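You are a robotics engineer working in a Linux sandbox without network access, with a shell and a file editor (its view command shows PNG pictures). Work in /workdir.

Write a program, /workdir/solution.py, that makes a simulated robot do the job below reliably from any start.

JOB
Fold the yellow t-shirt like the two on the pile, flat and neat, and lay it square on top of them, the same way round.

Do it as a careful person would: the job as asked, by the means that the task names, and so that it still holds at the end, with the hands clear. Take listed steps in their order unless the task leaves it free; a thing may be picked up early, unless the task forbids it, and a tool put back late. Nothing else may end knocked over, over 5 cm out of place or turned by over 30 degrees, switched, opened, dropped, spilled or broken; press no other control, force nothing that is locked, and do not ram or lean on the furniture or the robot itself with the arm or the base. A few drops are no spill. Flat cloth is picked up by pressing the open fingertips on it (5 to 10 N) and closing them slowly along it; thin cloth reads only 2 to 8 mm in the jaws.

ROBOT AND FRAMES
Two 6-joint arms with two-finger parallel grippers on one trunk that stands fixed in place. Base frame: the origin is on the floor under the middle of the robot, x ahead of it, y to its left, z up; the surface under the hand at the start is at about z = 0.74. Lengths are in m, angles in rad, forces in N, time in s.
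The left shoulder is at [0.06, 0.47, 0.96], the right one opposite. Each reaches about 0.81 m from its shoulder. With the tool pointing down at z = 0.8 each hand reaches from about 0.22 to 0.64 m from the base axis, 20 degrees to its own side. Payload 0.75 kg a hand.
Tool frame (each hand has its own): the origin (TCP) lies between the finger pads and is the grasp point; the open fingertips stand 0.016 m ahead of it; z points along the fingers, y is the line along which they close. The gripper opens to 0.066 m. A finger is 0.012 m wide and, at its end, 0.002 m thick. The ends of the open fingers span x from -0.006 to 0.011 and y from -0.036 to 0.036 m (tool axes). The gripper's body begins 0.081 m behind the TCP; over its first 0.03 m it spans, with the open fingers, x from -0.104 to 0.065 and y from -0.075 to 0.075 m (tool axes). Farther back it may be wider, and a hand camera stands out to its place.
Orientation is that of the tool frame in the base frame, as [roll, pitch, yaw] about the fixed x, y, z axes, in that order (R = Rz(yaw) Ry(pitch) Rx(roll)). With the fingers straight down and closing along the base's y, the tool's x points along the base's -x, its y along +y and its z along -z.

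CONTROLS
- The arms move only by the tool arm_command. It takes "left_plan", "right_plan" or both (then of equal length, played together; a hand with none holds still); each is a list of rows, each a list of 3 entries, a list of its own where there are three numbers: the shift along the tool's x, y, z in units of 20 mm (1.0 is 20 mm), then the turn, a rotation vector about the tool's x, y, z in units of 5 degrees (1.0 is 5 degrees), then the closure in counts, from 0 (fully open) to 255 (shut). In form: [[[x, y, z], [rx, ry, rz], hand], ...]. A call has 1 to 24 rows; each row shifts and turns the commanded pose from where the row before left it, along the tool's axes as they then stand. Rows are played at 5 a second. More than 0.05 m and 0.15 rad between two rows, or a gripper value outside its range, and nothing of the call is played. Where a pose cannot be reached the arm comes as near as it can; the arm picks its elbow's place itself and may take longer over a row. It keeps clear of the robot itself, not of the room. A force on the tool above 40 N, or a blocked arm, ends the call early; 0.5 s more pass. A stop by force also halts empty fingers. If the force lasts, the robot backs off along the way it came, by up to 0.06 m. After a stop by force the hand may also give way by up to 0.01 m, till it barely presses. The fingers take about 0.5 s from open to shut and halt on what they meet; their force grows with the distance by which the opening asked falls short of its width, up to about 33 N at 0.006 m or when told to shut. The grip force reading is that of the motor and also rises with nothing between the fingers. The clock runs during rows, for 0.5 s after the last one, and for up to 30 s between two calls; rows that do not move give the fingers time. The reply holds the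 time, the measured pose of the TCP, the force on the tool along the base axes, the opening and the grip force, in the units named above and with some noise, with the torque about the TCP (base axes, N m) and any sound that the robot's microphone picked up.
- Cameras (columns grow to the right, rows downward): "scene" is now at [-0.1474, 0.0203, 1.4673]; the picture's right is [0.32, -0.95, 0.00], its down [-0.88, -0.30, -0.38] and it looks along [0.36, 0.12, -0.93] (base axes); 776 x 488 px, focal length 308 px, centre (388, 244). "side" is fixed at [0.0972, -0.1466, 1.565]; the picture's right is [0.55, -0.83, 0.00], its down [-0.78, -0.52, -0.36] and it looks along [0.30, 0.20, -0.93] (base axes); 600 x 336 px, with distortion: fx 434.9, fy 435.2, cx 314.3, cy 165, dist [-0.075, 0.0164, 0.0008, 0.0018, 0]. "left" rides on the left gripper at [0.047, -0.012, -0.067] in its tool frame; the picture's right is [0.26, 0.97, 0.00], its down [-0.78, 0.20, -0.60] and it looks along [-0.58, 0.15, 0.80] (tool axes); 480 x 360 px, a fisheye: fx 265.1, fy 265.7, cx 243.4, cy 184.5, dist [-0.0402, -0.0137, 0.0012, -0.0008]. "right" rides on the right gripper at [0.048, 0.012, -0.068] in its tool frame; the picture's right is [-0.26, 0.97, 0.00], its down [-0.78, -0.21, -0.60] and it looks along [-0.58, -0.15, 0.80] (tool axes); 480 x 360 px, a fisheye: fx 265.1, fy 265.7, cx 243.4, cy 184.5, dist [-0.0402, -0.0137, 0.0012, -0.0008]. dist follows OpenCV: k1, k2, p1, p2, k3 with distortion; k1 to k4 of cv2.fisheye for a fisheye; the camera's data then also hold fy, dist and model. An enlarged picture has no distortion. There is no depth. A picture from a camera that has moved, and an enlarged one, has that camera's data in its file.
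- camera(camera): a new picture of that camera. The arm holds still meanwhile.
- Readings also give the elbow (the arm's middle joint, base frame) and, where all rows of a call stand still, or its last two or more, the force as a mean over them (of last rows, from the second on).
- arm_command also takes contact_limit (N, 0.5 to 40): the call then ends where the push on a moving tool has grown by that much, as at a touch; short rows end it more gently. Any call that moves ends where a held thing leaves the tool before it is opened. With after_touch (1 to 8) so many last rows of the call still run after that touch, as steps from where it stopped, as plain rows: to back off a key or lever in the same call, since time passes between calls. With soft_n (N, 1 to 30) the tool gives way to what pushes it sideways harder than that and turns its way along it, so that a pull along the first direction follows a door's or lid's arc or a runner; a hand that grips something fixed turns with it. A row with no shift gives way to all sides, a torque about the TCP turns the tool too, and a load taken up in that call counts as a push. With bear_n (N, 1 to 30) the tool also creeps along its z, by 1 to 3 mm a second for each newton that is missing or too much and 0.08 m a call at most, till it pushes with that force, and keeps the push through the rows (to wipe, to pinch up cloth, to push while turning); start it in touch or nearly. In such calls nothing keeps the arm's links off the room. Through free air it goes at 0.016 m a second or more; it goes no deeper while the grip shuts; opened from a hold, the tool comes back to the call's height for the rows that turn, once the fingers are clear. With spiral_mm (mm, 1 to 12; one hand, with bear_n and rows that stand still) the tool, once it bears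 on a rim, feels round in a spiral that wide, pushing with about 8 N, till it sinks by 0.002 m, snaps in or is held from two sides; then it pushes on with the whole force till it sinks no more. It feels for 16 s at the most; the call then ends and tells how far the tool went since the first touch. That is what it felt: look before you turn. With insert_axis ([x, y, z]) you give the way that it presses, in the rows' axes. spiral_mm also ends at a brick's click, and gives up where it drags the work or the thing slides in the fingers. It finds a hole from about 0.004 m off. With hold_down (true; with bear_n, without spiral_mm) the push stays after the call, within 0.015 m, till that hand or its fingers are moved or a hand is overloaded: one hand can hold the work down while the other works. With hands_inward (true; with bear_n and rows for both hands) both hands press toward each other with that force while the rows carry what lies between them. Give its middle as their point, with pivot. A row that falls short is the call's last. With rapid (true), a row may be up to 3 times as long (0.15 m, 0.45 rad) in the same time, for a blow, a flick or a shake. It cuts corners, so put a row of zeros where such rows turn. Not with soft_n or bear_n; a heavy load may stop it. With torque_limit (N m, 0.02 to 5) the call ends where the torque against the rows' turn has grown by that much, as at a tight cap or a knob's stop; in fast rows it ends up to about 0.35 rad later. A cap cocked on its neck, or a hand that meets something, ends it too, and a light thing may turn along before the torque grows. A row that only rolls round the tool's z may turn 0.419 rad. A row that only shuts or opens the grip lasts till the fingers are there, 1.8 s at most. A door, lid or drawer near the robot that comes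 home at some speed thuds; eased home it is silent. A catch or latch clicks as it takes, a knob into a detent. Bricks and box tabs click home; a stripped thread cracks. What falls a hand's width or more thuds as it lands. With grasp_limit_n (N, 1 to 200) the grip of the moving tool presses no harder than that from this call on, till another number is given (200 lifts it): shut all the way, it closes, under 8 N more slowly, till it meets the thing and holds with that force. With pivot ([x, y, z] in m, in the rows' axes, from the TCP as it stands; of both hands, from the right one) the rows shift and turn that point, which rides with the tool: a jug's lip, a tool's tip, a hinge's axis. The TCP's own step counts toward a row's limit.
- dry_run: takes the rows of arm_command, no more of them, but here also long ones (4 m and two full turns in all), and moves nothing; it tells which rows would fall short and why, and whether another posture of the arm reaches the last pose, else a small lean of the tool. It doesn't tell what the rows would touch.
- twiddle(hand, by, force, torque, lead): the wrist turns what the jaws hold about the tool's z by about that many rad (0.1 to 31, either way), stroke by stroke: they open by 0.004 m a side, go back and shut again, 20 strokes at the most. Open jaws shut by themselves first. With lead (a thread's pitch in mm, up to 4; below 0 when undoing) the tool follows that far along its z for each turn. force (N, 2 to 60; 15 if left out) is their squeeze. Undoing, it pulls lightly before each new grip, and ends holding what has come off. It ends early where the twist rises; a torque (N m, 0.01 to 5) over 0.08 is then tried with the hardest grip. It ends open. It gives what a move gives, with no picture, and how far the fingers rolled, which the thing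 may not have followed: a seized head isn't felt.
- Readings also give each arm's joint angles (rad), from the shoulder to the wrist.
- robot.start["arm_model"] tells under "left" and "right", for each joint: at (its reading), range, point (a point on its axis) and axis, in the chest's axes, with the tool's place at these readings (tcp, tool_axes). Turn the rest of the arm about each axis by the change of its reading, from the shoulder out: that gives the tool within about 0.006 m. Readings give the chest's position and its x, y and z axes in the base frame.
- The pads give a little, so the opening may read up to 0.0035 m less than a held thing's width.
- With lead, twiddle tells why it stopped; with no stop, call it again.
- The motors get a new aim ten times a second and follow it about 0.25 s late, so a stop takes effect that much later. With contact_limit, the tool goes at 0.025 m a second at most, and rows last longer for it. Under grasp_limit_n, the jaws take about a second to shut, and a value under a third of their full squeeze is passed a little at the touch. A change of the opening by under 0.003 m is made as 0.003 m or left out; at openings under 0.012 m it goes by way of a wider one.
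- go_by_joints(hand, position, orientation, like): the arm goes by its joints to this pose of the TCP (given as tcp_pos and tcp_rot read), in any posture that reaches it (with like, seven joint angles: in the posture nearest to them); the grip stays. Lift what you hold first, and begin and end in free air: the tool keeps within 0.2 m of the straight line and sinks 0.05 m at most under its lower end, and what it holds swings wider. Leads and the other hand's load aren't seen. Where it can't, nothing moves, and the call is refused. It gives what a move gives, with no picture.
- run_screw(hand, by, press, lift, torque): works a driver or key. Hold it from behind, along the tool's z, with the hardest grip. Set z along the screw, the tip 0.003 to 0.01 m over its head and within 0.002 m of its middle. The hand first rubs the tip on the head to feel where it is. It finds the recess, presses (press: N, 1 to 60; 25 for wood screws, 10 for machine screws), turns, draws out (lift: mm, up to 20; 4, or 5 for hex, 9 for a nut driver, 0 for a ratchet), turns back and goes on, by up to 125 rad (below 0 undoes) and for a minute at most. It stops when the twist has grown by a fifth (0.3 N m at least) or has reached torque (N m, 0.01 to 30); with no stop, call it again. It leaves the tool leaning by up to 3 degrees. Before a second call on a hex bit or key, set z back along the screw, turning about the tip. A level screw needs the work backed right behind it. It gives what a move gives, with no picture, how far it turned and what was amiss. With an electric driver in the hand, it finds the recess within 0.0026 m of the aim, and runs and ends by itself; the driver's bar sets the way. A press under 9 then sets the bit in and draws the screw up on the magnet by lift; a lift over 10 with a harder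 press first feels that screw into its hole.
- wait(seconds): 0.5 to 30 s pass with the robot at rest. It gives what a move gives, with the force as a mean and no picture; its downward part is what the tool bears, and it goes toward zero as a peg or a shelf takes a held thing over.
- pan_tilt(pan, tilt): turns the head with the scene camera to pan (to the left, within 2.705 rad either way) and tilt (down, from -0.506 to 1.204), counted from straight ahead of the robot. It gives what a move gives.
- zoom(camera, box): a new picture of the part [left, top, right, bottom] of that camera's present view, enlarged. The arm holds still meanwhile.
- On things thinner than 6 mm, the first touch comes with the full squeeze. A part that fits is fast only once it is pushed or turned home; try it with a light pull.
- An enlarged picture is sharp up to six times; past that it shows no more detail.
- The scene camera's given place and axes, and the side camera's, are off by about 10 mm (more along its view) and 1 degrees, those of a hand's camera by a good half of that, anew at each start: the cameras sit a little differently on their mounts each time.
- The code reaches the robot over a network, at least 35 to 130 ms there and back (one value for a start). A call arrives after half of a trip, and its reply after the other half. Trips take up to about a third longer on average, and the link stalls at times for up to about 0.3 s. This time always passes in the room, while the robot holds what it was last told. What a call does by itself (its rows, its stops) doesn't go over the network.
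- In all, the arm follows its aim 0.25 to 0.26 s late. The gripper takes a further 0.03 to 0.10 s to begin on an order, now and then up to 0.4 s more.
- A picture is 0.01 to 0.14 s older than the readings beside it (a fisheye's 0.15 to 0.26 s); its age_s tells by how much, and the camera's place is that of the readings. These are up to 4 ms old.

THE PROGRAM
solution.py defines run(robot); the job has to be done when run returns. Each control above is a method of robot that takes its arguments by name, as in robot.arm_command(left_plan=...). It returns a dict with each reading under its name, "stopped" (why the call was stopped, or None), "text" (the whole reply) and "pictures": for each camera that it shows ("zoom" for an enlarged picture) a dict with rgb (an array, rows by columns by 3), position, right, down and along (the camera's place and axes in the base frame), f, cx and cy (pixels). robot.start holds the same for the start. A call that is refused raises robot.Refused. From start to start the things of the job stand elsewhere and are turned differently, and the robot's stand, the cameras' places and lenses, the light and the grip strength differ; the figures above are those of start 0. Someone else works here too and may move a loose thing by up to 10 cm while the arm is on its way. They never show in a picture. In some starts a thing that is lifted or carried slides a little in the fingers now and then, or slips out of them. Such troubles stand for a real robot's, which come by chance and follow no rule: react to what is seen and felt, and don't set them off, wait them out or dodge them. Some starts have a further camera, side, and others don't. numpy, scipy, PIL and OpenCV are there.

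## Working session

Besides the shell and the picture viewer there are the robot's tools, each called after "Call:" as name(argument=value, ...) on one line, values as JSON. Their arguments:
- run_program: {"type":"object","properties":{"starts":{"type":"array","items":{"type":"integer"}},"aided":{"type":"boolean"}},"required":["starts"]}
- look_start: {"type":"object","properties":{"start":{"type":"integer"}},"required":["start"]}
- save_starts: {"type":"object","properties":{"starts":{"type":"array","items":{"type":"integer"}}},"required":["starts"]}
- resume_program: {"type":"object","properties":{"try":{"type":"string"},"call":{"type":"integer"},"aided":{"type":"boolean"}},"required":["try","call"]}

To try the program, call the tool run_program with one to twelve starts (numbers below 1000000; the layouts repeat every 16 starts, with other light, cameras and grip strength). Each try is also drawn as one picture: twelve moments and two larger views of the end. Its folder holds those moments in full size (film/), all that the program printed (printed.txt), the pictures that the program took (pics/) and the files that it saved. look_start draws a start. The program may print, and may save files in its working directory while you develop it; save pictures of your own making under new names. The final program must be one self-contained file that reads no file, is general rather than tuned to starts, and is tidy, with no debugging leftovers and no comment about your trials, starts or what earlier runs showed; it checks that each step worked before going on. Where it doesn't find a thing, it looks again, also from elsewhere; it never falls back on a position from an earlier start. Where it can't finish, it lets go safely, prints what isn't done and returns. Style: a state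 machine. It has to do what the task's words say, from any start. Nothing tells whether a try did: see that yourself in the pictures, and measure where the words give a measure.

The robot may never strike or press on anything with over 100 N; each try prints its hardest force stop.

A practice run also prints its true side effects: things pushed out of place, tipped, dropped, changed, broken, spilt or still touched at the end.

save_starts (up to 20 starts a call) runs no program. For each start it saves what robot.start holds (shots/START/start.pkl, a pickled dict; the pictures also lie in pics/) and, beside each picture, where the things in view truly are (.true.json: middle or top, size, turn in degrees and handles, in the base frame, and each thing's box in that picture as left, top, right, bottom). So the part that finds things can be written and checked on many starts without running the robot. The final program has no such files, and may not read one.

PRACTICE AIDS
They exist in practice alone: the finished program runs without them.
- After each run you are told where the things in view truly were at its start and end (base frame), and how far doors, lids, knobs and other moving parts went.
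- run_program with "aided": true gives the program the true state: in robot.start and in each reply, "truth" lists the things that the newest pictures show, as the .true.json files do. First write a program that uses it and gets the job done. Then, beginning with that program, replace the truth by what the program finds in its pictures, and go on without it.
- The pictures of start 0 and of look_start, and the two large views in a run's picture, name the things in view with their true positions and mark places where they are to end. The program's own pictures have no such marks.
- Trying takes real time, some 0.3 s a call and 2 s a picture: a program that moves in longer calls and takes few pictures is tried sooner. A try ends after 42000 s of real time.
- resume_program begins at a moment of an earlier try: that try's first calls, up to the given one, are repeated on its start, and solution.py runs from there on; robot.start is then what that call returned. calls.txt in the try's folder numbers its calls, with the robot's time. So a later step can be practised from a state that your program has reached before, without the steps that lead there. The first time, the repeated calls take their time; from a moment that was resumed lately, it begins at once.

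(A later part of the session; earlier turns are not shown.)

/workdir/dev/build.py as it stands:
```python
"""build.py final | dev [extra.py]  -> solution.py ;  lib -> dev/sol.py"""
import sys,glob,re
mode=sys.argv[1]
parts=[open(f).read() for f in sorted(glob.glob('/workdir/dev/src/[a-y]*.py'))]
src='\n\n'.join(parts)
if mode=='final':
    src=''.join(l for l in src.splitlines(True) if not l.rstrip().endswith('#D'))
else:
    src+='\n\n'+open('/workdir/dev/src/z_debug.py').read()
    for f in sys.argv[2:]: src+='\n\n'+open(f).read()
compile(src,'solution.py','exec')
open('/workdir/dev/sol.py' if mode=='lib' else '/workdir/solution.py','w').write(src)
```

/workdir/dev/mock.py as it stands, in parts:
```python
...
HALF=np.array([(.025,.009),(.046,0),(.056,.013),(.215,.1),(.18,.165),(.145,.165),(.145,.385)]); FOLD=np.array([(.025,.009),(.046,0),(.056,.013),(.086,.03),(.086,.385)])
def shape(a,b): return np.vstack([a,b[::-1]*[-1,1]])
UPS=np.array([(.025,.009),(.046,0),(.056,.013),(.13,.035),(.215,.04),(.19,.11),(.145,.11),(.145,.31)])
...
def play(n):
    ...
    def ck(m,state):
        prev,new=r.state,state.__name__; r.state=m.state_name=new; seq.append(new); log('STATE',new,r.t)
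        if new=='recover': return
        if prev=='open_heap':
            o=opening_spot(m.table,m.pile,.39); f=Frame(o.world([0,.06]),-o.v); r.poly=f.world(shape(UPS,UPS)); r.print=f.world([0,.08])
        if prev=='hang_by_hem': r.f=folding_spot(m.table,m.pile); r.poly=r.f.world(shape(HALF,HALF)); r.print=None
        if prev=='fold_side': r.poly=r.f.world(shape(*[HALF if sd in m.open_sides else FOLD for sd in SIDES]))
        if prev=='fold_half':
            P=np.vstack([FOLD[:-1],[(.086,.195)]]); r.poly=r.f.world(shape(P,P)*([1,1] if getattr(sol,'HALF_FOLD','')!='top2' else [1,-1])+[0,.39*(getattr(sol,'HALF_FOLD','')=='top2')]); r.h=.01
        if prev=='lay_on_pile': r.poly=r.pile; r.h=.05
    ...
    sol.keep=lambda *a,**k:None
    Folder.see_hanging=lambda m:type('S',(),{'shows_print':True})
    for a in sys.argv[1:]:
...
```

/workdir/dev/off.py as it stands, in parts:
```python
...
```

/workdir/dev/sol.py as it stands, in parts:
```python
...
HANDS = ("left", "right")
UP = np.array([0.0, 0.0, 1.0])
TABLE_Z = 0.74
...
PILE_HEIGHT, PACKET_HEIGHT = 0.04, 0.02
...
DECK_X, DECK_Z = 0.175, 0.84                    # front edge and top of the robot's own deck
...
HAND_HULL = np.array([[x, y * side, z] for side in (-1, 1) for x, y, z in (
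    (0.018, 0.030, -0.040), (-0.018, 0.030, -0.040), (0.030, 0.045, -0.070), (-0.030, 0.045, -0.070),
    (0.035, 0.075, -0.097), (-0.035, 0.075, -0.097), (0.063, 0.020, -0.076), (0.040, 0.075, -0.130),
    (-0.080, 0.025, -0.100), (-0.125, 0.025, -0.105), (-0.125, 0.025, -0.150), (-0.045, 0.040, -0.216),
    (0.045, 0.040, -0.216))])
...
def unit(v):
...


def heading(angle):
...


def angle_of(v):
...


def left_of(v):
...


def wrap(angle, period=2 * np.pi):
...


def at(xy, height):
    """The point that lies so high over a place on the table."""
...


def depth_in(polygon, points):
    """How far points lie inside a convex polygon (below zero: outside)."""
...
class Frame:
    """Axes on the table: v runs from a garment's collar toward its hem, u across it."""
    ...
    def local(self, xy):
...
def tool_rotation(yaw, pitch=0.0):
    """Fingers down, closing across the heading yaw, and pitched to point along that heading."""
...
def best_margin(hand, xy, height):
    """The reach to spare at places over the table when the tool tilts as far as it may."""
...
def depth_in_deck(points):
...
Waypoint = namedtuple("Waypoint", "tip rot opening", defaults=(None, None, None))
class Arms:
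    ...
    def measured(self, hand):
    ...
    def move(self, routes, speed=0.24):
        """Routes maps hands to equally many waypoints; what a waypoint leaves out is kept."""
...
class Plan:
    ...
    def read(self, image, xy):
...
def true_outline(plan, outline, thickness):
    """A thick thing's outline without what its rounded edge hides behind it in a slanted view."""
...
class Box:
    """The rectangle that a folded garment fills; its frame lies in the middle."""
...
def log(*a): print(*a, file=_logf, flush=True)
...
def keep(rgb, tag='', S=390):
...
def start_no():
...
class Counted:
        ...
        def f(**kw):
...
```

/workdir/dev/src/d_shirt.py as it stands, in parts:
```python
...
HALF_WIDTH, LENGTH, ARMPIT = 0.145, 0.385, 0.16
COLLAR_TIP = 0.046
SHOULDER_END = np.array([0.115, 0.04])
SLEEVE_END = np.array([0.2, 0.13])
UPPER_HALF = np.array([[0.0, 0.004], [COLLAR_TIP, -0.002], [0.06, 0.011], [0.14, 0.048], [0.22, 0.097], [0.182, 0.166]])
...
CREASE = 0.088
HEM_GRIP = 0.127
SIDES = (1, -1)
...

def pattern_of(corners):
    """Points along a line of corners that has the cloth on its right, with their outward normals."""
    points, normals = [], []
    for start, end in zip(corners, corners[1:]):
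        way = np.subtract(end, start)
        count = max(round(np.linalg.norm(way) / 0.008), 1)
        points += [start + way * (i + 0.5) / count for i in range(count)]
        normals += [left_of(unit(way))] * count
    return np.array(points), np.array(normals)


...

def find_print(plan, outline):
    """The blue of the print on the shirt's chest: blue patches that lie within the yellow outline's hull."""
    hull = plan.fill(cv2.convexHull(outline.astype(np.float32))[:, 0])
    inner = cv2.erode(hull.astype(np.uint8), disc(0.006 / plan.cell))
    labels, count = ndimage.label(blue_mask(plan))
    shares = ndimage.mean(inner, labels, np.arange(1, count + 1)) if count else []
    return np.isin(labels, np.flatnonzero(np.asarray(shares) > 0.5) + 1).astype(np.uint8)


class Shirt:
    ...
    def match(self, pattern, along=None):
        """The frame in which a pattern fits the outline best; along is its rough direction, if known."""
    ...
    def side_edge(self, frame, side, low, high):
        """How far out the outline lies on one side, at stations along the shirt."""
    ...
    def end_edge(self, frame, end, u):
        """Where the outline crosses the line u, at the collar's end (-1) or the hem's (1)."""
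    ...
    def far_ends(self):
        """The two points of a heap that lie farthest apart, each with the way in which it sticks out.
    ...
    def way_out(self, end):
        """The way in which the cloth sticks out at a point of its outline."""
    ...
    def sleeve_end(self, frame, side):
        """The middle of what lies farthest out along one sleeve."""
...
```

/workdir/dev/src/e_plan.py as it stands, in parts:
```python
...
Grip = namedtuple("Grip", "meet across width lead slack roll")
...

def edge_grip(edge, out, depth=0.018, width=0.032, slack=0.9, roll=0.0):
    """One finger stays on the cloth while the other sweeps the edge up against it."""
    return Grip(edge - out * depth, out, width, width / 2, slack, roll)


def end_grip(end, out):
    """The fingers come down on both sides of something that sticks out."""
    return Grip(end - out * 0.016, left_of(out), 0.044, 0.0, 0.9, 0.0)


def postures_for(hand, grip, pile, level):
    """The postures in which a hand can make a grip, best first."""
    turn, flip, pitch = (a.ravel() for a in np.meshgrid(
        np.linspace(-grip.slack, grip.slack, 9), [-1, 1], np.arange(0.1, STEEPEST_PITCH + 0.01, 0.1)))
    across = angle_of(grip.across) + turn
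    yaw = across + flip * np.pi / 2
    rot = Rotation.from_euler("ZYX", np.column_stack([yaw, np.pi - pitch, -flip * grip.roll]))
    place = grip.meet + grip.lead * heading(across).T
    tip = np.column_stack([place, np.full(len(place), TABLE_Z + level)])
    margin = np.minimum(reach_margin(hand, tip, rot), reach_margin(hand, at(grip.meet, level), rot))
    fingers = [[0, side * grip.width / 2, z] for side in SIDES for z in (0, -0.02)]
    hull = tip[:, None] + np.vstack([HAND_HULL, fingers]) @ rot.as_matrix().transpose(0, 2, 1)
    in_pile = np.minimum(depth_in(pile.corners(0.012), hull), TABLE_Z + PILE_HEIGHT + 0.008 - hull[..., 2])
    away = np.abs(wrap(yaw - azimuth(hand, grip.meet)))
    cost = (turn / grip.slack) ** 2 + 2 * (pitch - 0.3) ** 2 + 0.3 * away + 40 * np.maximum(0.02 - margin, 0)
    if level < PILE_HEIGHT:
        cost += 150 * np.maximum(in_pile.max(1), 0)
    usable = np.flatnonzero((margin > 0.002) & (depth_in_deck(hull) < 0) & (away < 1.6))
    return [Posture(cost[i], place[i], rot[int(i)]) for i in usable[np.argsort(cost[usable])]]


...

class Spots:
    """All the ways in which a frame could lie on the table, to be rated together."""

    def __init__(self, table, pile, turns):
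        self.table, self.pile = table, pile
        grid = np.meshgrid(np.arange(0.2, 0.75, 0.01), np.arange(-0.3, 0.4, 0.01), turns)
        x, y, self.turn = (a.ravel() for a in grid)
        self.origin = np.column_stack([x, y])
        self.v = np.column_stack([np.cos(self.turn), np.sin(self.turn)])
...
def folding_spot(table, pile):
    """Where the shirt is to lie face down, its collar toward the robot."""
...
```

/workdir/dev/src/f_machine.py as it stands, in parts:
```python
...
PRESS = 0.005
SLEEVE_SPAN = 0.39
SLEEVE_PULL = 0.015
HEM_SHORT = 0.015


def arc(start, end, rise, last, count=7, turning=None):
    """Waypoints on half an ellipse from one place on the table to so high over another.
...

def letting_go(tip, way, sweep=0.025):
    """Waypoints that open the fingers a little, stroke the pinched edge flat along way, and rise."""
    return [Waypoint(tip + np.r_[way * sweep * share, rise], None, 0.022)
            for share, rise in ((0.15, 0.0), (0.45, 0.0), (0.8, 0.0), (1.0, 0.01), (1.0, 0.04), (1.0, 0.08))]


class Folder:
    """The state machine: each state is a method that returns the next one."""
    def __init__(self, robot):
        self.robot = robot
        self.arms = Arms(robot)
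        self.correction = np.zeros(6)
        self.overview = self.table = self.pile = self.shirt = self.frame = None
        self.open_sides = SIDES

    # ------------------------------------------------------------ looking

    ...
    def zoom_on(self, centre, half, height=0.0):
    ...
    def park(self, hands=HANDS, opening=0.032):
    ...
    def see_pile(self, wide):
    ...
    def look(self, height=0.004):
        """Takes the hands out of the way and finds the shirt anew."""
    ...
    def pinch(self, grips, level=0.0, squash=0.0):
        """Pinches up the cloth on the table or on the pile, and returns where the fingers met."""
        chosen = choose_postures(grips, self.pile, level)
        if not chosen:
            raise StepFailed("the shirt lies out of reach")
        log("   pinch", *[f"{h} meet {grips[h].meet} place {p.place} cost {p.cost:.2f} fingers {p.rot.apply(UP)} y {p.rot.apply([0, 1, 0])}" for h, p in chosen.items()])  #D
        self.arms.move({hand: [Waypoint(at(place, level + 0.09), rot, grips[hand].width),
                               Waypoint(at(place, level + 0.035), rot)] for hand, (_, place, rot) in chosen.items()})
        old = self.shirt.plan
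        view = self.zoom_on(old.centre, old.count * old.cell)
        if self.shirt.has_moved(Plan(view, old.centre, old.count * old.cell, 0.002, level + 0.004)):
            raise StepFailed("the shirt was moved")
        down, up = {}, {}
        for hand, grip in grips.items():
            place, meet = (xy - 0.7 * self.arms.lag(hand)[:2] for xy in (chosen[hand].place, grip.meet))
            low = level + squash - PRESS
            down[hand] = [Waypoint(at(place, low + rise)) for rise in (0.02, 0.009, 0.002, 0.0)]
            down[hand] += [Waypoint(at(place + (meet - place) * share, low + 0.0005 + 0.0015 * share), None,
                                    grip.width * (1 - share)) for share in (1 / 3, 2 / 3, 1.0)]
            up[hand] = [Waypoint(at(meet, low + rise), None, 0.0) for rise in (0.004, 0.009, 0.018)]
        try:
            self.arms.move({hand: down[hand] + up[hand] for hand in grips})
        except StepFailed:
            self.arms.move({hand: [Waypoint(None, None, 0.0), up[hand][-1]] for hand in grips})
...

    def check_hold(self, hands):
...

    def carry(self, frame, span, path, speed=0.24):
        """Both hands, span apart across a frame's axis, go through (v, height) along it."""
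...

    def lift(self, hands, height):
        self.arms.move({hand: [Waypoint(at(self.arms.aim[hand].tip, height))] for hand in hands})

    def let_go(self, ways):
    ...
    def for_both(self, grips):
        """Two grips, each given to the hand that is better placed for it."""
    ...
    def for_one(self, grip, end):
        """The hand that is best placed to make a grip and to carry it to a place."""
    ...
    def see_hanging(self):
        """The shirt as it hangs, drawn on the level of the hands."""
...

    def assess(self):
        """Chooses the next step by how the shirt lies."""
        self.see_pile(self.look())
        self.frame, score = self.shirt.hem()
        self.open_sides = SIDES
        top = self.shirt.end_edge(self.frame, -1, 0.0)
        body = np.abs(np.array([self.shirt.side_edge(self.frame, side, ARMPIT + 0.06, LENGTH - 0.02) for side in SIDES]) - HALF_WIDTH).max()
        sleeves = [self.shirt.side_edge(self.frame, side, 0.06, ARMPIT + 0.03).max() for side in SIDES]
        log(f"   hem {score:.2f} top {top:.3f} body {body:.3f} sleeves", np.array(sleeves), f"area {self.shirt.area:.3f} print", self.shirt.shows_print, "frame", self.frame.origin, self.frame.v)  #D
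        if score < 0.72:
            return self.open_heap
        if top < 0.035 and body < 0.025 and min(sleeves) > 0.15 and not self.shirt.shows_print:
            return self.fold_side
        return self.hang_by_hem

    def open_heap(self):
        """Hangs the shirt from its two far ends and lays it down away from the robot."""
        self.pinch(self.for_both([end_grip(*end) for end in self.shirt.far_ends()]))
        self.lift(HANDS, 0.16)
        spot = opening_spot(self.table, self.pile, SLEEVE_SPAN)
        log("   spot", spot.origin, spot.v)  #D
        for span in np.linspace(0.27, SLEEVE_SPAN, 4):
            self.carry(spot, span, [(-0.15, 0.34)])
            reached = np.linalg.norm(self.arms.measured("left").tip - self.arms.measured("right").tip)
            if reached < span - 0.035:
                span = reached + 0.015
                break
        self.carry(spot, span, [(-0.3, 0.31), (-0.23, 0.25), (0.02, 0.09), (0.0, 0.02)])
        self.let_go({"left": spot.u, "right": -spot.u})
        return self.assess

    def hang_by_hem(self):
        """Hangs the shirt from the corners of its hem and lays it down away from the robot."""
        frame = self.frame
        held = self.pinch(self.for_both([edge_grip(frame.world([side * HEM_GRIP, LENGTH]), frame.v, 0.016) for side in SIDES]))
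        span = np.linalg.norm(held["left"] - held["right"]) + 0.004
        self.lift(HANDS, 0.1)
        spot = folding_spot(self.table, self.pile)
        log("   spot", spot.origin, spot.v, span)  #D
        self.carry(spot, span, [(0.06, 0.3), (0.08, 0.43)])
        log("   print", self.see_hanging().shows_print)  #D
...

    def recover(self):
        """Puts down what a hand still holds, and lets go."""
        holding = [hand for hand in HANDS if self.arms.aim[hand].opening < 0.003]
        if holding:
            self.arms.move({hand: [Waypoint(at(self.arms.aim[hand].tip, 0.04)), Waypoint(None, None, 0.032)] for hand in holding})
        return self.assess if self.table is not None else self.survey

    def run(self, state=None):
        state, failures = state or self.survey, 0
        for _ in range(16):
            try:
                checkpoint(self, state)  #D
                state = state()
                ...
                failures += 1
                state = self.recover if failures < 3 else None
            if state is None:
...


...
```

View /workdir/tmp/b.jpg

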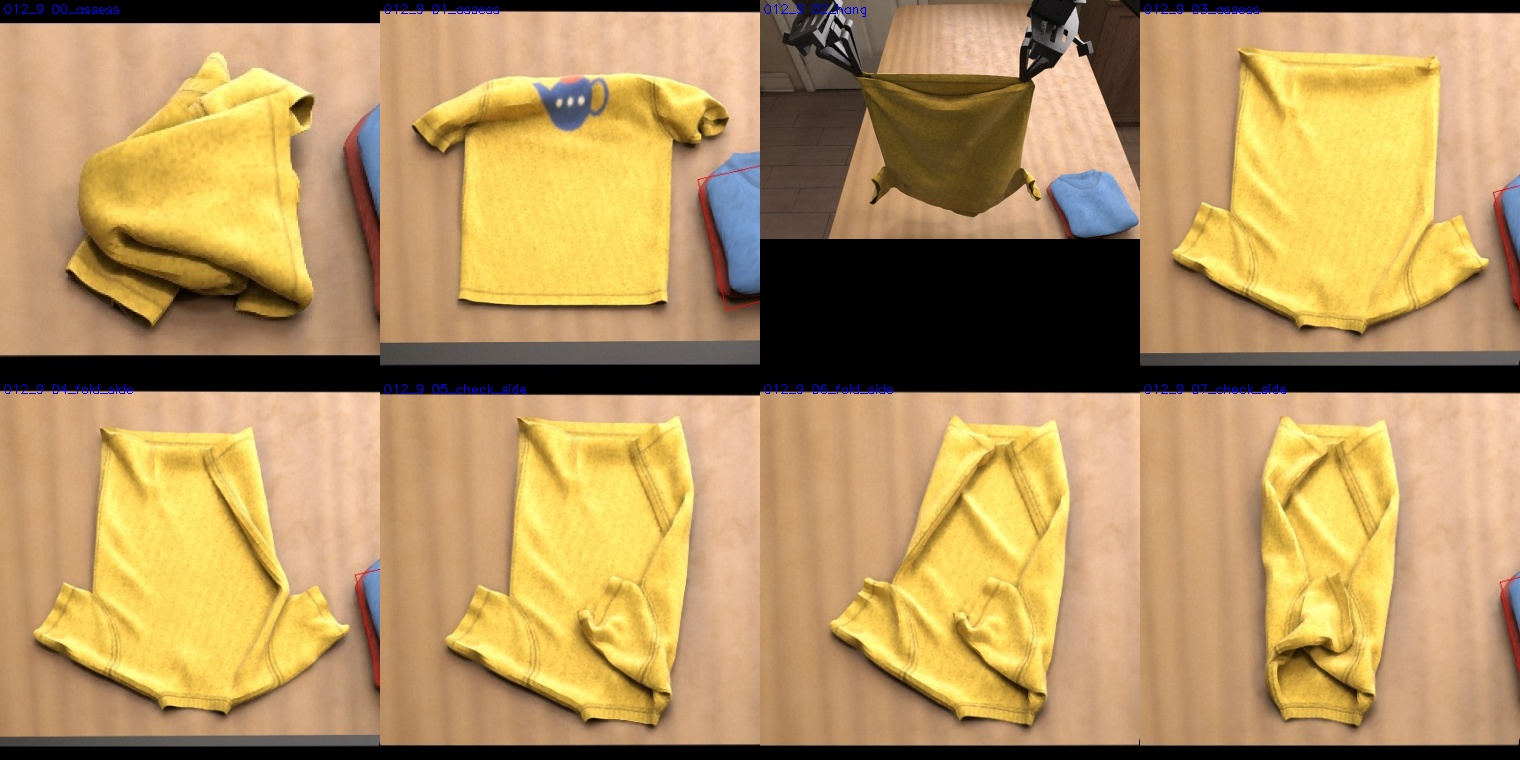

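View /workdir/start0/pics/000_scene.png

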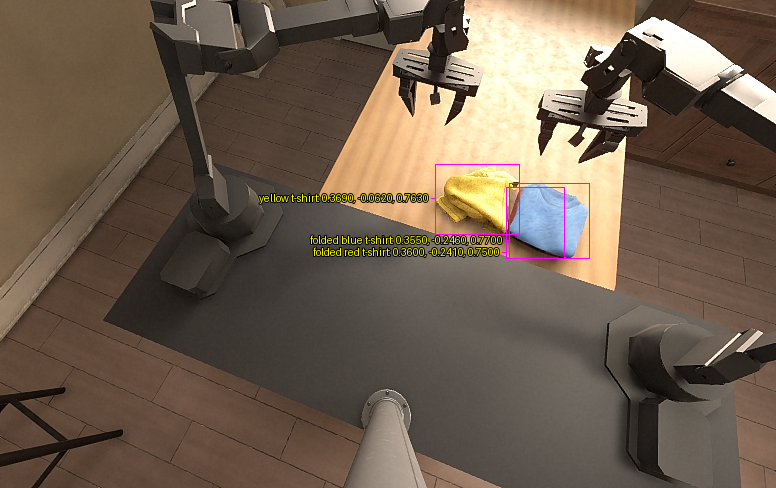

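```bash
cd /workdir; cp -r dev/src dev/src_012; python3 - <<'EOF'
import re
p='dev/src/d_shirt.py'; s=open(p).read()
a=s.index('def pattern_of'); b=s.index('def find_print')
s=s[:a]+'''def pattern_of(halves):
    """Points along the outline with their outward normals, from each side's lines of corners.

    The lines are given as for the side with positive u, and run from the collar toward the hem.
    """
    points, normals = [], []
    for side, lines in halves.items():
        for line in lines:
            for start, end in zip(line, line[1:]):
                way = np.subtract(end, start)
                count = max(round(np.linalg.norm(way) / 0.008), 1)
                points += [(start + way * (i + 0.5) / count) * [side, 1] for i in range(count)]
                normals += [-left_of(unit(way)) * [side, 1]] * count
    return np.array(points), np.array(normals)


HEM_PATTERN = pattern_of({side: [[(HALF_WIDTH, LENGTH - 0.12), (HALF_WIDTH, LENGTH), (0.0, LENGTH)]] for side in SIDES})
UPPER_PATTERN = pattern_of({side: [UPPER_HALF] for side in SIDES})
# What shows of one side while it is open, once its corner is folded in, and once its sleeve is too.
STAGE_LINES = ([UPPER_HALF[:4], [(HALF_WIDTH, ARMPIT + 0.04), (HALF_WIDTH, LENGTH), (0.0, LENGTH)]],
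               [UPPER_HALF[:4], [(0.07, LENGTH), (0.0, LENGTH)]],
               [UPPER_HALF[:3], [(CREASE, 0.06), (CREASE, LENGTH - 0.03)], [(0.07, LENGTH), (0.0, LENGTH)]])


'''+s[b:]
open(p,'w').write(s)

p='dev/src/e_plan.py'; s=open(p).read()
s=s.replace('''def edge_grip(edge, out, depth=0.018, width=0.032, slack=0.9, roll=0.0):
    """One finger stays on the cloth while the other sweeps the edge up against it."""
    return Grip(edge - out * depth, out, width, width / 2, slack, roll)
''','''def edge_grip(edge, out, depth=0.022, slack=0.9, roll=0.0):
    """One finger stays on the cloth while the other sweeps the edge up against it."""
    width = depth + 0.018
    return Grip(edge - out * depth, out, width, width / 2 * np.cos(roll), slack, roll)
''')
s=s.replace("left_of(out), 0.044, 0.0, 0.9, 0.0)","left_of(out), 0.046, 0.006, 0.9, 0.0)")
s=s.replace('''    tip = np.column_stack([place, np.full(len(place), TABLE_Z + level)])
''','''    tip = np.column_stack([place, np.full(len(place), TABLE_Z + level + grip.width / 2 * np.sin(grip.roll))])
''')
s=s.replace('''    usable = np.flatnonzero((margin > 0.002) & (depth_in_deck(hull) < 0) & (away < 1.6))
''','''    clear = (depth_in_deck(hull) < 0) & (hull[:, :len(HAND_HULL), 2].min(1) > TABLE_Z + level + 0.008)
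    usable = np.flatnonzero((margin > 0.002) & clear & (away < 1.6))
''')
a=s.index('class Spots:')
s=s[:a]+'''def sides_for(along):
    """For each hand, the side of a frame with this direction that lies toward it."""
    return dict(zip(HANDS, SIDES if along[0] > 0 else SIDES[::-1]))


class Spots:
    """Ways in which a frame could lie on the table, to be rated together."""

    def __init__(self, table, pile, origins, turns):
        self.table, self.pile, self.origin = table, pile, np.atleast_2d(origins)
        self.v = heading(np.atleast_1d(turns)).T
        self.sides = sides_for(self.v.mean(0))
        self.cost = 0.03 * np.abs(wrap(np.atleast_1d(turns), np.pi))

    @classmethod
    def everywhere(cls, table, pile, direction):
        turns = direction + np.radians(np.arange(-50, 51, 5))
        x, y, turn = (a.ravel() for a in np.meshgrid(np.arange(0.2, 0.75, 0.01), np.arange(-0.3, 0.4, 0.01), turns))
        return cls(table, pile, np.column_stack([x, y]), turn)

    def world(self, u, v):
        return self.origin + u * self.v[:, ::-1] * [-1, 1] + v * self.v

    def want(self, margin, enough, weight=1.0):
        """A margin costs a little under enough, and much under zero."""
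        self.cost += weight * (np.maximum(enough - margin, 0) + 10 * np.maximum(-margin, 0))

    def on_table(self, u, v, inside=0.0, weight=1.0):
        self.want(depth_in(self.table, self.world(u, v)) - inside, 0.02, weight)

    def off_pile(self, points):
        corners = self.pile.corners(0.015)
        self.want(-np.max([depth_in(corners, self.world(u, v)) for u, v in points], 0), 0.02, 2.0)

    def before_deck(self, u, v, room):
        self.want(self.world(u, v)[:, 0] - DECK_X - room, 0.02)

    def in_reach(self, hands, points, weight=1.0):
        """One of the hands is to reach all the points, each given as (u, v, height)."""
        margins = [[best_margin(hand, self.world(u, v), height) for u, v, height in points] for hand in hands]
        self.want(np.min(margins, 1).max(0) - 0.005, 0.04, weight)

    def best(self):
        index = self.cost.argmin()
        return Frame(self.origin[index], self.v[index])


def rate_for_folding(spots):
    """Rates places for the shirt to lie face down, by the room and reach that folding needs."""
    for hand, side in spots.sides.items():
        spots.on_table(side * SHOULDER_END[0], SHOULDER_END[1], 0.01)
        spots.on_table(side * COLLAR_TIP, 0.0, 0.0, 0.1)
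        spots.on_table(side * HALF_WIDTH, LENGTH, 0.015)
        spots.on_table(side * (SLEEVE_END[0] + 0.02), SLEEVE_END[1], 0.005)
        spots.off_pile([(side * (SLEEVE_END[0] + 0.015), SLEEVE_END[1])]
                       + [(side * u, v) for u in (0.05, HALF_WIDTH) for v in np.linspace(0.05, LENGTH, 7)])
        spots.before_deck(side * CREASE, 0.0, 0.06)
        spots.before_deck(side * HALF_WIDTH, LENGTH, 0.06)
        spots.in_reach([hand], [(side * HEM_GRIP, 0.0, 0.39), (side * HEM_GRIP, LENGTH - 0.025, 0.015)])
        spots.in_reach(HANDS, [(side * SLEEVE_END[0], SLEEVE_END[1], 0.0), (0.0, SLEEVE_END[1], 0.03)])
        spots.in_reach(HANDS, [(side * HALF_WIDTH, LENGTH - 0.02, 0.0), (side * 0.04, LENGTH - 0.03, 0.02)])
        spots.in_reach([hand], [(side * 0.06, v, 0.0) for v in (0.02, LENGTH - 0.01)], 0.5)
    spots.in_reach(["right"], [(0.0, LENGTH / 2, 0.0)])
    return spots


def opening_spot(table, pile, span):
    """Where two hands, span apart, are to end when they lay the shirt away from the robot."""
    spots = Spots.everywhere(table, pile, 0.0)
    spots.cost += 0.3 * np.abs(spots.origin[:, 0] - 0.53)
    for hand, side in spots.sides.items():
        spots.on_table(side * span / 2, 0.0, 0.01)
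        spots.on_table(side * HALF_WIDTH, -0.24, 0.0, 0.3)
        spots.off_pile([(side * (span / 2 + 0.04), 0.0)]
                       + [(side * u, v) for u in (0.05, HALF_WIDTH) for v in np.linspace(-0.26, 0.03, 6)])
        spots.before_deck(side * HALF_WIDTH, -0.29, 0.02)
        spots.in_reach([hand], [(side * span / 2, 0.0, 0.02), (side * span / 2, -0.31, 0.3)])
    return spots.best()
'''
open(p,'w').write(s)

p='dev/src/f_machine.py'; s=open(p).read()
s=s.replace('''SLEEVE_PULL = 0.015
HEM_SHORT = 0.015
''','''HEM_SHORT = 0.015
''')
s=s.replace('''def letting_go(tip, way, sweep=0.025):''','''def letting_go(tip, way, sweep=0.025, opening=0.022):''').replace("rise], None, 0.022)","rise], None, opening)")
s=s.replace("        self.open_sides = SIDES\n\n    # ----","        self.stages = dict.fromkeys(SIDES, 0)\n\n    # ----")
s=s.replace('''            low = level + squash - PRESS
            down[hand] = [Waypoint(at(place, low + rise)) for rise in (0.02, 0.009, 0.002, 0.0)]
            down[hand] += [Waypoint(at(place + (meet - place) * share, low + 0.0005 + 0.0015 * share), None,
                                    grip.width * (1 - share)) for share in (1 / 3, 2 / 3, 1.0)]
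''','''            low, tipped = level + squash - PRESS, grip.width / 2 * np.sin(grip.roll)
            down[hand] = [Waypoint(at(place, low + tipped + rise)) for rise in (0.02, 0.009, 0.002, 0.0)]
            down[hand] += [Waypoint(at(place + (meet - place) * share, low + tipped * (1 - share) + 0.002 * share),
                                    None, grip.width * (1 - share)) for share in (1 / 3, 2 / 3, 1.0)]
''')
s=s.replace("Waypoint(at(place, level + 0.035), rot)]","Waypoint(at(place, level + 0.045), rot)]")
a=s.index('    def carry('); b=s.index('    def lift(')
s=s[:a]+'''    def carry(self, frame, span, path, slope=0.0):
        """Both hands, span apart across a frame's axis, go through (v, height) along it."""
        routes = {}
        for (hand, side), own in zip(sides_for(frame.v).items(), SIDES):
            rot = tool_rotation(angle_of(-side * frame.u) + own * 0.17, 0.35)
            routes[hand] = [Waypoint(at(frame.world([side * span / 2, v]), height + own * slope), rot) for v, height in path]
        self.arms.move(routes)
        self.check_hold(HANDS)

    def stretch(self, spot, v, span):
        """Draws the hands apart till the shirt is taut between them, and returns how far apart they are."""
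        for span in np.r_[np.arange(span, SLEEVE_SPAN - 0.01, 0.03), SLEEVE_SPAN]:
            self.carry(spot, span, [(v, 0.34)])
            reached = np.linalg.norm(self.arms.measured("left").tip - self.arms.measured("right").tip)
            if reached < span - 0.024:
                return reached + 0.01
        return span

'''+s[b:]
a=s.index('    def assess('); b=s.index('    def recover(')
s=s[:a]+'''    def assess(self):
        """Chooses the next step by how the shirt lies."""
        self.see_pile(self.look())
        self.stages = dict.fromkeys(SIDES, 0)
        hem = self.shirt.match(HEM_PATTERN)
        log(f"   hem {hem.score:.2f} area {self.shirt.area:.3f} print", self.shirt.shows_print, "frame", hem.frame.origin, hem.frame.v)  #D
        if hem.score > 0.7 and self.shirt.area > 0.07:
            self.frame = hem.frame
            return self.fold_corner if self.lies_ready() else self.hang_by_hem
        self.frame, score = self.shirt.match(UPPER_PATTERN)
        log(f"   upper {score:.2f}")  #D
        return self.hang_by_sleeves if score > 0.53 and self.shirt.area > 0.05 else self.open_heap

    def lies_ready(self):
        """Whether the shirt lies face down and flat, at a place where it can be folded."""
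        shirt, frame = self.shirt, self.frame
        top = shirt.end_edge(frame, -1, 0.0)
        body = max(np.abs(shirt.side_edge(frame, side, ARMPIT + 0.06, LENGTH - 0.04) - HALF_WIDTH).max() for side in SIDES)
        sleeve = min(shirt.side_edge(frame, side, 0.06, ARMPIT + 0.03).max() for side in SIDES)
        cost = rate_for_folding(Spots(self.table, self.pile, frame.origin, angle_of(frame.v))).cost[0]
        least = rate_for_folding(Spots.everywhere(self.table, self.pile, np.pi * (frame.v[0] < 0))).cost.min()
        log(f"   top {top:.3f} body {body:.3f} sleeve {sleeve:.3f} cost {cost:.2f} least {least:.2f}")  #D
        return not shirt.shows_print and top < 0.035 and body < 0.02 and sleeve > 0.16 and cost < least + 1.0

    def open_heap(self):
        """Takes the shirt by its two far ends."""
        self.pinch(self.for_both([end_grip(*end) for end in self.shirt.far_ends()]))
        return self.spread

    def hang_by_sleeves(self):
        """Takes the shirt by the ends of its sleeves."""
        ends = [self.shirt.sleeve_end(self.frame, side) for side in SIDES]
        self.pinch(self.for_both([edge_grip(end, self.shirt.way_out(end)) for end in ends]))
        return self.spread

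    def spread(self):
        """Lets the shirt hang between the hands till it has fallen open, and lays it down away from the robot."""
        spot = opening_spot(self.table, self.pile, SLEEVE_SPAN)
        log("   spot", spot.origin, spot.v)  #D
        span = np.clip(np.linalg.norm(self.arms.aim["left"].tip - self.arms.aim["right"].tip), 0.24, SLEEVE_SPAN)
        self.lift(HANDS, 0.13)
        self.carry(spot, span, [(-0.25, 0.3)])
        for slope in (0.13, -0.13, None):
            span = self.stretch(spot, -0.25, span)
            self.see_hanging()  #D
            if span > SLEEVE_SPAN - 0.05 or slope is None:
                break
            self.carry(spot, 0.16, [(-0.2, 0.36)])
            self.carry(spot, 0.16, [(-0.2, 0.36)] + [(-0.15, 0.39), (-0.24, 0.33)] * 3, slope * 0.7)
            span = 0.24
        self.carry(spot, span, [(-0.3, 0.31), (-0.23, 0.25), (0.02, 0.09), (0.0, 0.02)])
        self.let_go({"left": spot.u, "right": -spot.u})
        return self.assess

    def hang_by_hem(self):
        """Hangs the shirt from the corners of its hem and lays it down on its chest."""
        frame = self.frame
        held = self.pinch(self.for_both([edge_grip(frame.world([side * HALF_WIDTH, LENGTH]),
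                                                   unit(frame.v + 0.65 * side * frame.u), 0.032) for side in SIDES]))
        span = np.linalg.norm(held["left"] - held["right"]) + 0.004
        self.lift(HANDS, 0.1)
        spot = rate_for_folding(Spots.everywhere(self.table, self.pile, 0.0)).best()
        self.carry(spot, span, [(0.06, 0.3), (0.08, 0.43)])
        if self.see_hanging().shows_print:
            spot = rate_for_folding(Spots.everywhere(self.table, self.pile, np.pi)).best()
        log("   spot", spot.origin, spot.v, span)  #D
        end = LENGTH - 0.025
        self.carry(spot, span, [(-0.02, 0.41), (-0.02, 0.375), (0.035, 0.325), (end - 0.03, 0.04), (end, 0.015)])
        self.let_go({hand: spot.v for hand in HANDS})
        return self.assess

    def next_side(self):
        return next(side for side in SIDES[::-1] if self.stages[side] < 2)

    def fold_in(self, grip, goal, rise, last, sweep=0.025):
        """One hand lays an edge over toward the shirt's middle."""
        hand = self.for_one(grip, goal)
        self.pinch({hand: grip})
        route = arc(grip.meet, goal, rise, last)
        self.arms.move({hand: route + letting_go(route[-1].tip, unit(goal - grip.meet), sweep)})
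        self.stages[self.next_side()] += 1
        return self.check_side

    def fold_corner(self):
        """Lays one corner of the hem over the back."""
        side, frame = self.next_side(), self.frame
        v = self.shirt.end_edge(frame, 1, side * 0.11) - 0.022
        grip = edge_grip(frame.world([side * self.shirt.side_edge(frame, side, v - 0.02, v).mean(), v]), side * frame.u)
        u = frame.local(grip.meet)[0]
        return self.fold_in(grip, frame.world([2 * side * HEM_CREASE - u, v - 0.006]), 0.025, 0.016)

    def fold_sleeve(self):
        """Lays one sleeve over the back, which takes that side of the body along."""
        side, frame = self.next_side(), self.frame
        grip = edge_grip(self.shirt.sleeve_end(frame, side), unit(side * frame.u + 0.3 * frame.v))
        u, v = frame.local(grip.meet)
        last = 0.03 if self.stages[-side] == 2 else 0.02
        return self.fold_in(grip, frame.world([2 * side * SLEEVE_CREASE - u, v]), 0.055, last, SLEEVE_SWEEP)

    def check_side(self):
        self.look()
        pattern = pattern_of({side: STAGE_LINES[stage] for side, stage in self.stages.items()})
        self.frame, score = self.shirt.match(pattern, self.frame.v)
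        log(f"   score {score:.2f} frame", self.frame.origin, self.frame.v, "ends", *[f"{self.shirt.end_edge(self.frame, e, 0.0):.3f}" for e in (-1, 1)])  #D
        for side in SIDES: log("   edge", side, (1000 * self.shirt.side_edge(self.frame, side, 0.04, 0.37)[::3]).round()) if self.stages[side] == 2 else 0  #D
        if min(self.stages.values()) == 2:
            return self.fold_half
        return self.fold_sleeve if self.stages[self.next_side()] else self.fold_corner

    def fold_half(self):
        """Lays the hem onto the shoulders."""
        frame = self.frame
        top, bottom = (self.shirt.end_edge(frame, end, 0.0) for end in (-1, 1))
        if HALF_FOLD == "hem1":
            grip = edge_grip(frame.world([0.0, bottom]), frame.v, 0.036)
            grips = {self.for_one(grip, frame.origin): grip}
        elif HALF_FOLD == "hem2":
            grips = self.for_both([edge_grip(frame.world([side * 0.062, bottom]), frame.v, 0.03) for side in SIDES])
        else:
            grips = self.for_both([edge_grip(frame.world([side * 0.064, self.shirt.end_edge(frame, -1, side * 0.064)]), -frame.v, 0.028) for side in SIDES])
        self.pinch(grips)
        routes = {}
        for hand, grip in grips.items():
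            u, v = frame.local(grip.meet)
            goal = frame.world([u, top + bottom + HEM_SHORT - v])
            upright = tool_rotation(angle_of(frame.v) + (-1.45 if hand == "left" else 1.45), 0.6 if len(grips) > 1 else 0.2)
            routes[hand] = arc(grip.meet, goal, HALF_RISE, 0.03, 10, HALF_FOLD != "top2" and (self.arms.aim[hand].rot, upright) or None)
        self.arms.move({hand: route[:5] for hand, route in routes.items()}); routes = {hand: route[5:] for hand, route in routes.items()}; keep(self.zoom_on(frame.world([0, .19]), .22, .05).rgb, "half")  #D
        self.arms.move({hand: route + letting_go(route[-1].tip, -grips[hand].across) for hand, route in routes.items()})
        return self.check_packet

    def check_packet(self):
        self.see_pile(self.look(PACKET_HEIGHT / 2))
        box = Box(true_outline(self.shirt.plan, self.shirt.outline, PACKET_HEIGHT), self.frame.v * (1 if HALF_FOLD != "top2" else -1))
        self.frame, self.packet = box.frame, box
        log("   packet", box.size, box.frame.local(box.outline).min(0), box.frame.local(box.outline).max(0), "pile", self.pile.size)  #D
        return self.lay_on_pile

    def lay_on_pile(self):
        """Hangs the packet from its fold and lays it on the pile, collar first."""
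        frame, pile, length = self.frame, self.pile.frame, self.packet.size[1]
        fold = np.percentile(frame.local(self.packet.outline)[:, 1], 90)
        if TRANSFER == 1:
            grips = {"right": edge_grip(frame.world([0.0, fold]), frame.v, PACKET_DEPTH, 0.3, PACKET_TIP)}
        else:
            grips = self.for_both([edge_grip(frame.world([side * 0.06, fold]), frame.v, PACKET_DEPTH, 0.3, PACKET_TIP) for side in SIDES])
        self.pinch(grips, squash=0.003)
        chest = frame.v * (1 if HALF_FOLD != "top2" else -1)
        turn = Rotation.from_rotvec(UP * wrap(angle_of(-pile.v) - angle_of(chest)))
        end = length / 2 - PACKET_DEPTH
        path = [(-length / 2 - 0.015, length + 0.03), (-length / 2 - 0.015, length - 0.01), (-length / 2 + 0.015, length - 0.04),
                (end - 0.03, 0.05), (end, 0.02)]
        lifting, laying = {}, {}
        for hand, grip in grips.items():
            u, v = frame.local(grip.meet)
            lifting[hand] = [Waypoint(at(frame.world([u, v - back]), height)) for back, height in ((0.01, 0.06), (0.07, 0.16), (0.09, 0.27))]
            across = (grip.meet - frame.origin) @ left_of(chest) * left_of(-pile.v)
            laying[hand] = [Waypoint(at(pile.world([0.0, v]) + across, PILE_HEIGHT + height), turn * self.arms.aim[hand].rot) for v, height in path]
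        self.arms.move(lifting)
        keep(self.zoom_on(self.frame.origin, 0.16, 0.17).rgb, "packet")  #D
        self.arms.move({hand: route[:1] for hand, route in laying.items()})
        keep(self.zoom_on(pile.origin, 0.18, 0.15).rgb, "over")  #D
        self.check_hold(grips)
        self.arms.move({hand: route[1:] for hand, route in laying.items()}, 0.15)
        keep(self.zoom_on(pile.origin, 0.15, 0.06).rgb, "laid")  #D
        self.arms.move({hand: letting_go(self.arms.aim[hand].tip, pile.v, 0.025, 0.035) for hand in grips})
        return self.check_pile

    def check_pile(self):
        self.look(PILE_HEIGHT + PACKET_HEIGHT / 2)
        box = Box(true_outline(self.shirt.plan, self.shirt.outline, PACKET_HEIGHT), self.pile.frame.v)
        points = self.pile.frame.local(box.outline)
        log("   result size", box.size, "off", self.pile.frame.local(box.frame.origin), "turn", np.degrees(wrap(angle_of(box.frame.v) - angle_of(self.pile.frame.v))), points.min(0), points.max(0), "pile", self.pile.size)  #D
        return None

'''+s[b:]
a=s.index('    def recover('); b=s.index('    def run(self')
s=s[:a]+'''    def recover(self):
        """Lays down what a hand still holds, drawing it out over the table, and lets go."""
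        holding = [hand for hand in HANDS if self.arms.aim[hand].opening < 0.003 and self.arms.measured(hand).opening > 0.0006]
        for hand in HANDS:
            if hand not in holding:
                self.arms.move({hand: [Waypoint(None, None, 0.032)]})
                self.park([hand])
        if holding:
            self.arms.move({hand: [Waypoint(at(self.arms.aim[hand].tip, 0.04)), Waypoint(None, None, 0.032)] for hand in holding})
        return self.assess if self.table is not None else self.survey

'''+s[b:]
s=s.replace("for _ in range(16):","for _ in range(30):").replace("failures < 3","failures < 4")
open(p,'w').write(s)
EOF
cat > dev/x_run.py <<'EOF'
HALF_FOLD='hem2'; HALF_RISE=.1; PACKET_TIP=.15; PACKET_DEPTH=.026; TRANSFER=1; HEM_CREASE=.088; SLEEVE_CREASE=.094; SLEEVE_SWEEP=.025
VARIANTS={20:dict(HALF_FOLD='hem2'),5:dict(HALF_FOLD='top2',PACKET_TIP=.2,SLEEVE_SWEEP=.012),11:dict(HALF_FOLD='hem2',TRANSFER=2,PACKET_TIP=.1,SLEEVE_SWEEP=.012),
 3:dict(HALF_FOLD='top2',TRANSFER=2,PACKET_TIP=.2),13:dict(HALF_FOLD='hem1',HEM_CREASE=.074,SLEEVE_SWEEP=.04),9:dict(HALF_FOLD='top2',PACKET_TIP=.6,SLEEVE_SWEEP=.04)}
_assess=Folder.assess
def assess(m):
    m.assessed=getattr(m,'assessed',0)+1
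    return _assess(m) if m.assessed<6 else None
Folder.assess=assess
def run(robot):
    globals().update(VARIANTS.get(start_no(),{}))
    try: Folder(Counted(robot)).run()
    except Exception:
        import traceback; log(traceback.format_exc())
EOF
python3 - <<'EOF'
p='/workdir/dev/mock.py'; s=open(p).read()
s=s.replace("if prev=='open_heap':","if prev=='spread':")
s=s.replace("r.f=folding_spot(m.table,m.pile)","r.f=rate_for_folding(Spots.everywhere(m.table,m.pile,np.pi*MIRROR)).best()")
s=s.replace("if prev=='fold_side': r.poly=r.f.world(shape(*[HALF if sd in m.open_sides else FOLD for sd in SIDES]))","if prev in('fold_corner','fold_sleeve'): r.poly=r.f.world(shape(*[(HALF,CORN,FOLD)[m.stages[sd]] for sd in SIDES]))")
s=s.replace("def shape(a,b)","CORN=np.vstack([HALF[:-1],[(.085,.385)]]); MIRROR=int(os.environ.get('MIRROR',0))\ndef shape(a,b)")
s=s.replace("{'shows_print':True}","{'shows_print':MIRROR}")
open(p,'w').write(s)
EOF
python3 dev/build.py lib dev/x_run.py; rm -f tmp/log.txt; time python3 dev/mock.py HALF_FOLD=hem2 0 5 11 3 13 1 2 7 8 14 15 2>&1 | cut -c1-330; grep FAILED tmp/log.txt | sort | uniq -c
```

```text
0 t=129 reach 0.0002 gap 0.009 survey assess open_h spread assess hang_b assess fold_c check_ fold_s check_ fold_c check_ fold_s check_ fold_h check_ lay_on check_ {} [0.27 0.14] [ 0.94 -0.34]
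5 t=128 reach 0.0001 gap 0.028 survey assess open_h spread assess hang_b assess fold_c check_ fold_s check_ fold_c check_ fold_s check_ fold_h check_ lay_on check_ {} [0.26 0.07] [ 0.98 -0.17]
11 t=128 reach 0.0001 gap 0.015 survey assess open_h spread assess hang_b assess fold_c check_ fold_s check_ fold_c check_ fold_s check_ fold_h check_ lay_on check_ {} [0.26 0.1 ] [ 0.97 -0.26]
3 t=126 reach 0.0001 gap 0.024 survey assess open_h spread assess hang_b assess fold_c check_ fold_s check_ fold_c check_ fold_s check_ fold_h check_ lay_on check_ {} [0.25 0.04] [ 1.   -0.09]
13 t=128 reach 0.0001 gap 0.016 survey assess open_h spread assess hang_b assess fold_c check_ fold_s check_ fold_c check_ fold_s check_ fold_h check_ lay_on check_ {} [0.26 0.1 ] [ 0.97 -0.26]
1 t=127 reach 0.0001 gap 0.026 survey assess open_h spread assess hang_b assess fold_c check_ fold_s check_ fold_c check_ fold_s check_ fold_h check_ lay_on check_ {} [0.26 0.  ] [1. 0.]
2 t=66 reach 0.0002 gap 0.067 survey assess open_h spread assess hang_b assess fold_c recove assess fold_c recove assess fold_c recove assess {('pile', 'hang_by_hem', 'right'): np.float64(0.008)} [0.28 0.1 ] [ 1.   -0.09]
7 t=128 reach 0.0000 gap 0.020 survey assess open_h spread assess hang_b assess fold_c check_ fold_s check_ fold_c check_ fold_s check_ fold_h check_ lay_on check_ {} [ 0.26 -0.04] [1.   0.09]
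8 t=130 reach 0.0001 gap 0.016 survey assess open_h spread assess hang_b assess fold_c check_ fold_s check_ fold_c check_ fold_s check_ fold_h check_ lay_on check_ {('pile', 'fold_corner', 'right'): np.float64(0.001)} [0.28 0.23] [ 0.87 -0.5 ]
14 t=130 reach 0.0000 gap 0.008 survey assess open_h spread assess hang_b assess fold_c check_ fold_s check_ fold_c check_ fold_s check_ fold_h check_ lay_on check_ {('pile', 'open_heap', 'right'): np.float64(0.011)} [0.27 0.14] [ 0.94 -0.34]
15 t=129 reach 0.0000 gap 0.014 survey assess open_h spread assess hang_b assess fold_c check_ fold_s check_ fold_c check_ fold_s check_ fold_h check_ lay_on check_ {('pile', 'fold_corner', 'right'): np.float64(0.005)} [0.27 0.19] [ 0.94 -0.34]
      3    FAILED the shirt lies out of reach
real	0m59.732s
user	1m15.140s
sys	0m1.080s
```

```bash
cd /workdir; for v in "HALF_FOLD=top2 TRANSFER=2 PACKET_TIP=.2" "HALF_FOLD=top2 PACKET_TIP=.6" "HALF_FOLD=hem1" "HALF_FOLD=hem2 TRANSFER=2 PACKET_TIP=.1"; do python3 dev/mock.py $v 3 13 2>&1 | cut -c1-330; done; python3 dev/build.py dev dev/x_run.py
```

```text
3 t=130 reach 0.0000 gap 0.010 survey assess open_h spread assess hang_b assess fold_c check_ fold_s check_ fold_c check_ fold_s check_ fold_h check_ lay_on check_ {('deck', 'lay_on_pile', 'left'): np.float64(0.01)} [0.25 0.04] [ 1.   -0.09]
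13 t=129 reach 0.0001 gap 0.009 survey assess open_h spread assess hang_b assess fold_c check_ fold_s check_ fold_c check_ fold_s check_ fold_h check_ lay_on check_ {} [0.26 0.1 ] [ 0.97 -0.26]
3 t=126 reach 0.0001 gap 0.016 survey assess open_h spread assess hang_b assess fold_c check_ fold_s check_ fold_c check_ fold_s check_ fold_h check_ lay_on check_ {} [0.25 0.04] [ 1.   -0.09]
13 t=127 reach 0.0001 gap 0.016 survey assess open_h spread assess hang_b assess fold_c check_ fold_s check_ fold_c check_ fold_s check_ fold_h check_ lay_on check_ {} [0.26 0.1 ] [ 0.97 -0.26]
3 t=127 reach 0.0001 gap 0.024 survey assess open_h spread assess hang_b assess fold_c check_ fold_s check_ fold_c check_ fold_s check_ fold_h check_ lay_on check_ {} [0.25 0.04] [ 1.   -0.09]
13 t=134 reach 0.0001 gap 0.016 survey assess open_h spread assess hang_b assess fold_c check_ fold_s check_ fold_c check_ fold_s check_ fold_h recove assess open_h spread assess hang_b assess {} [0.26 0.1 ] [ 0.97 -0.26]
3 t=130 reach 0.0000 gap 0.010 survey assess open_h spread assess hang_b assess fold_c check_ fold_s check_ fold_c check_ fold_s check_ fold_h check_ lay_on check_ {('deck', 'lay_on_pile', 'left'): np.float64(0.007)} [0.25 0.04] [ 1.   -0.09]
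13 t=130 reach 0.0001 gap 0.006 survey assess open_h spread assess hang_b assess fold_c check_ fold_s check_ fold_c check_ fold_s check_ fold_h check_ lay_on check_ {} [0.26 0.1 ] [ 0.97 -0.26]
```

```bash
cd /workdir; python3 - <<'EOF'
p='dev/x_run.py'; s=open(p).read()
a=s.index('VARIANTS'); b=s.index('_assess=')
s=s[:a]+'''VARIANTS={11:dict(HALF_FOLD='hem2'),13:dict(HALF_FOLD='top2',PACKET_TIP=.2,SLEEVE_SWEEP=.012),20:dict(HALF_FOLD='hem2',TRANSFER=2,PACKET_TIP=.1,SLEEVE_SWEEP=.012),
 6:dict(HALF_FOLD='top2',TRANSFER=2,PACKET_TIP=.2),3:dict(HALF_FOLD='hem1',HEM_CREASE=.074,SLEEVE_SWEEP=.04),9:dict(HALF_FOLD='top2',PACKET_TIP=.6,SLEEVE_SWEEP=.04)}
'''+s[b:]
open(p,'w').write(s)
EOF
python3 dev/build.py dev dev/x_run.py
```

```text
(no output)
```

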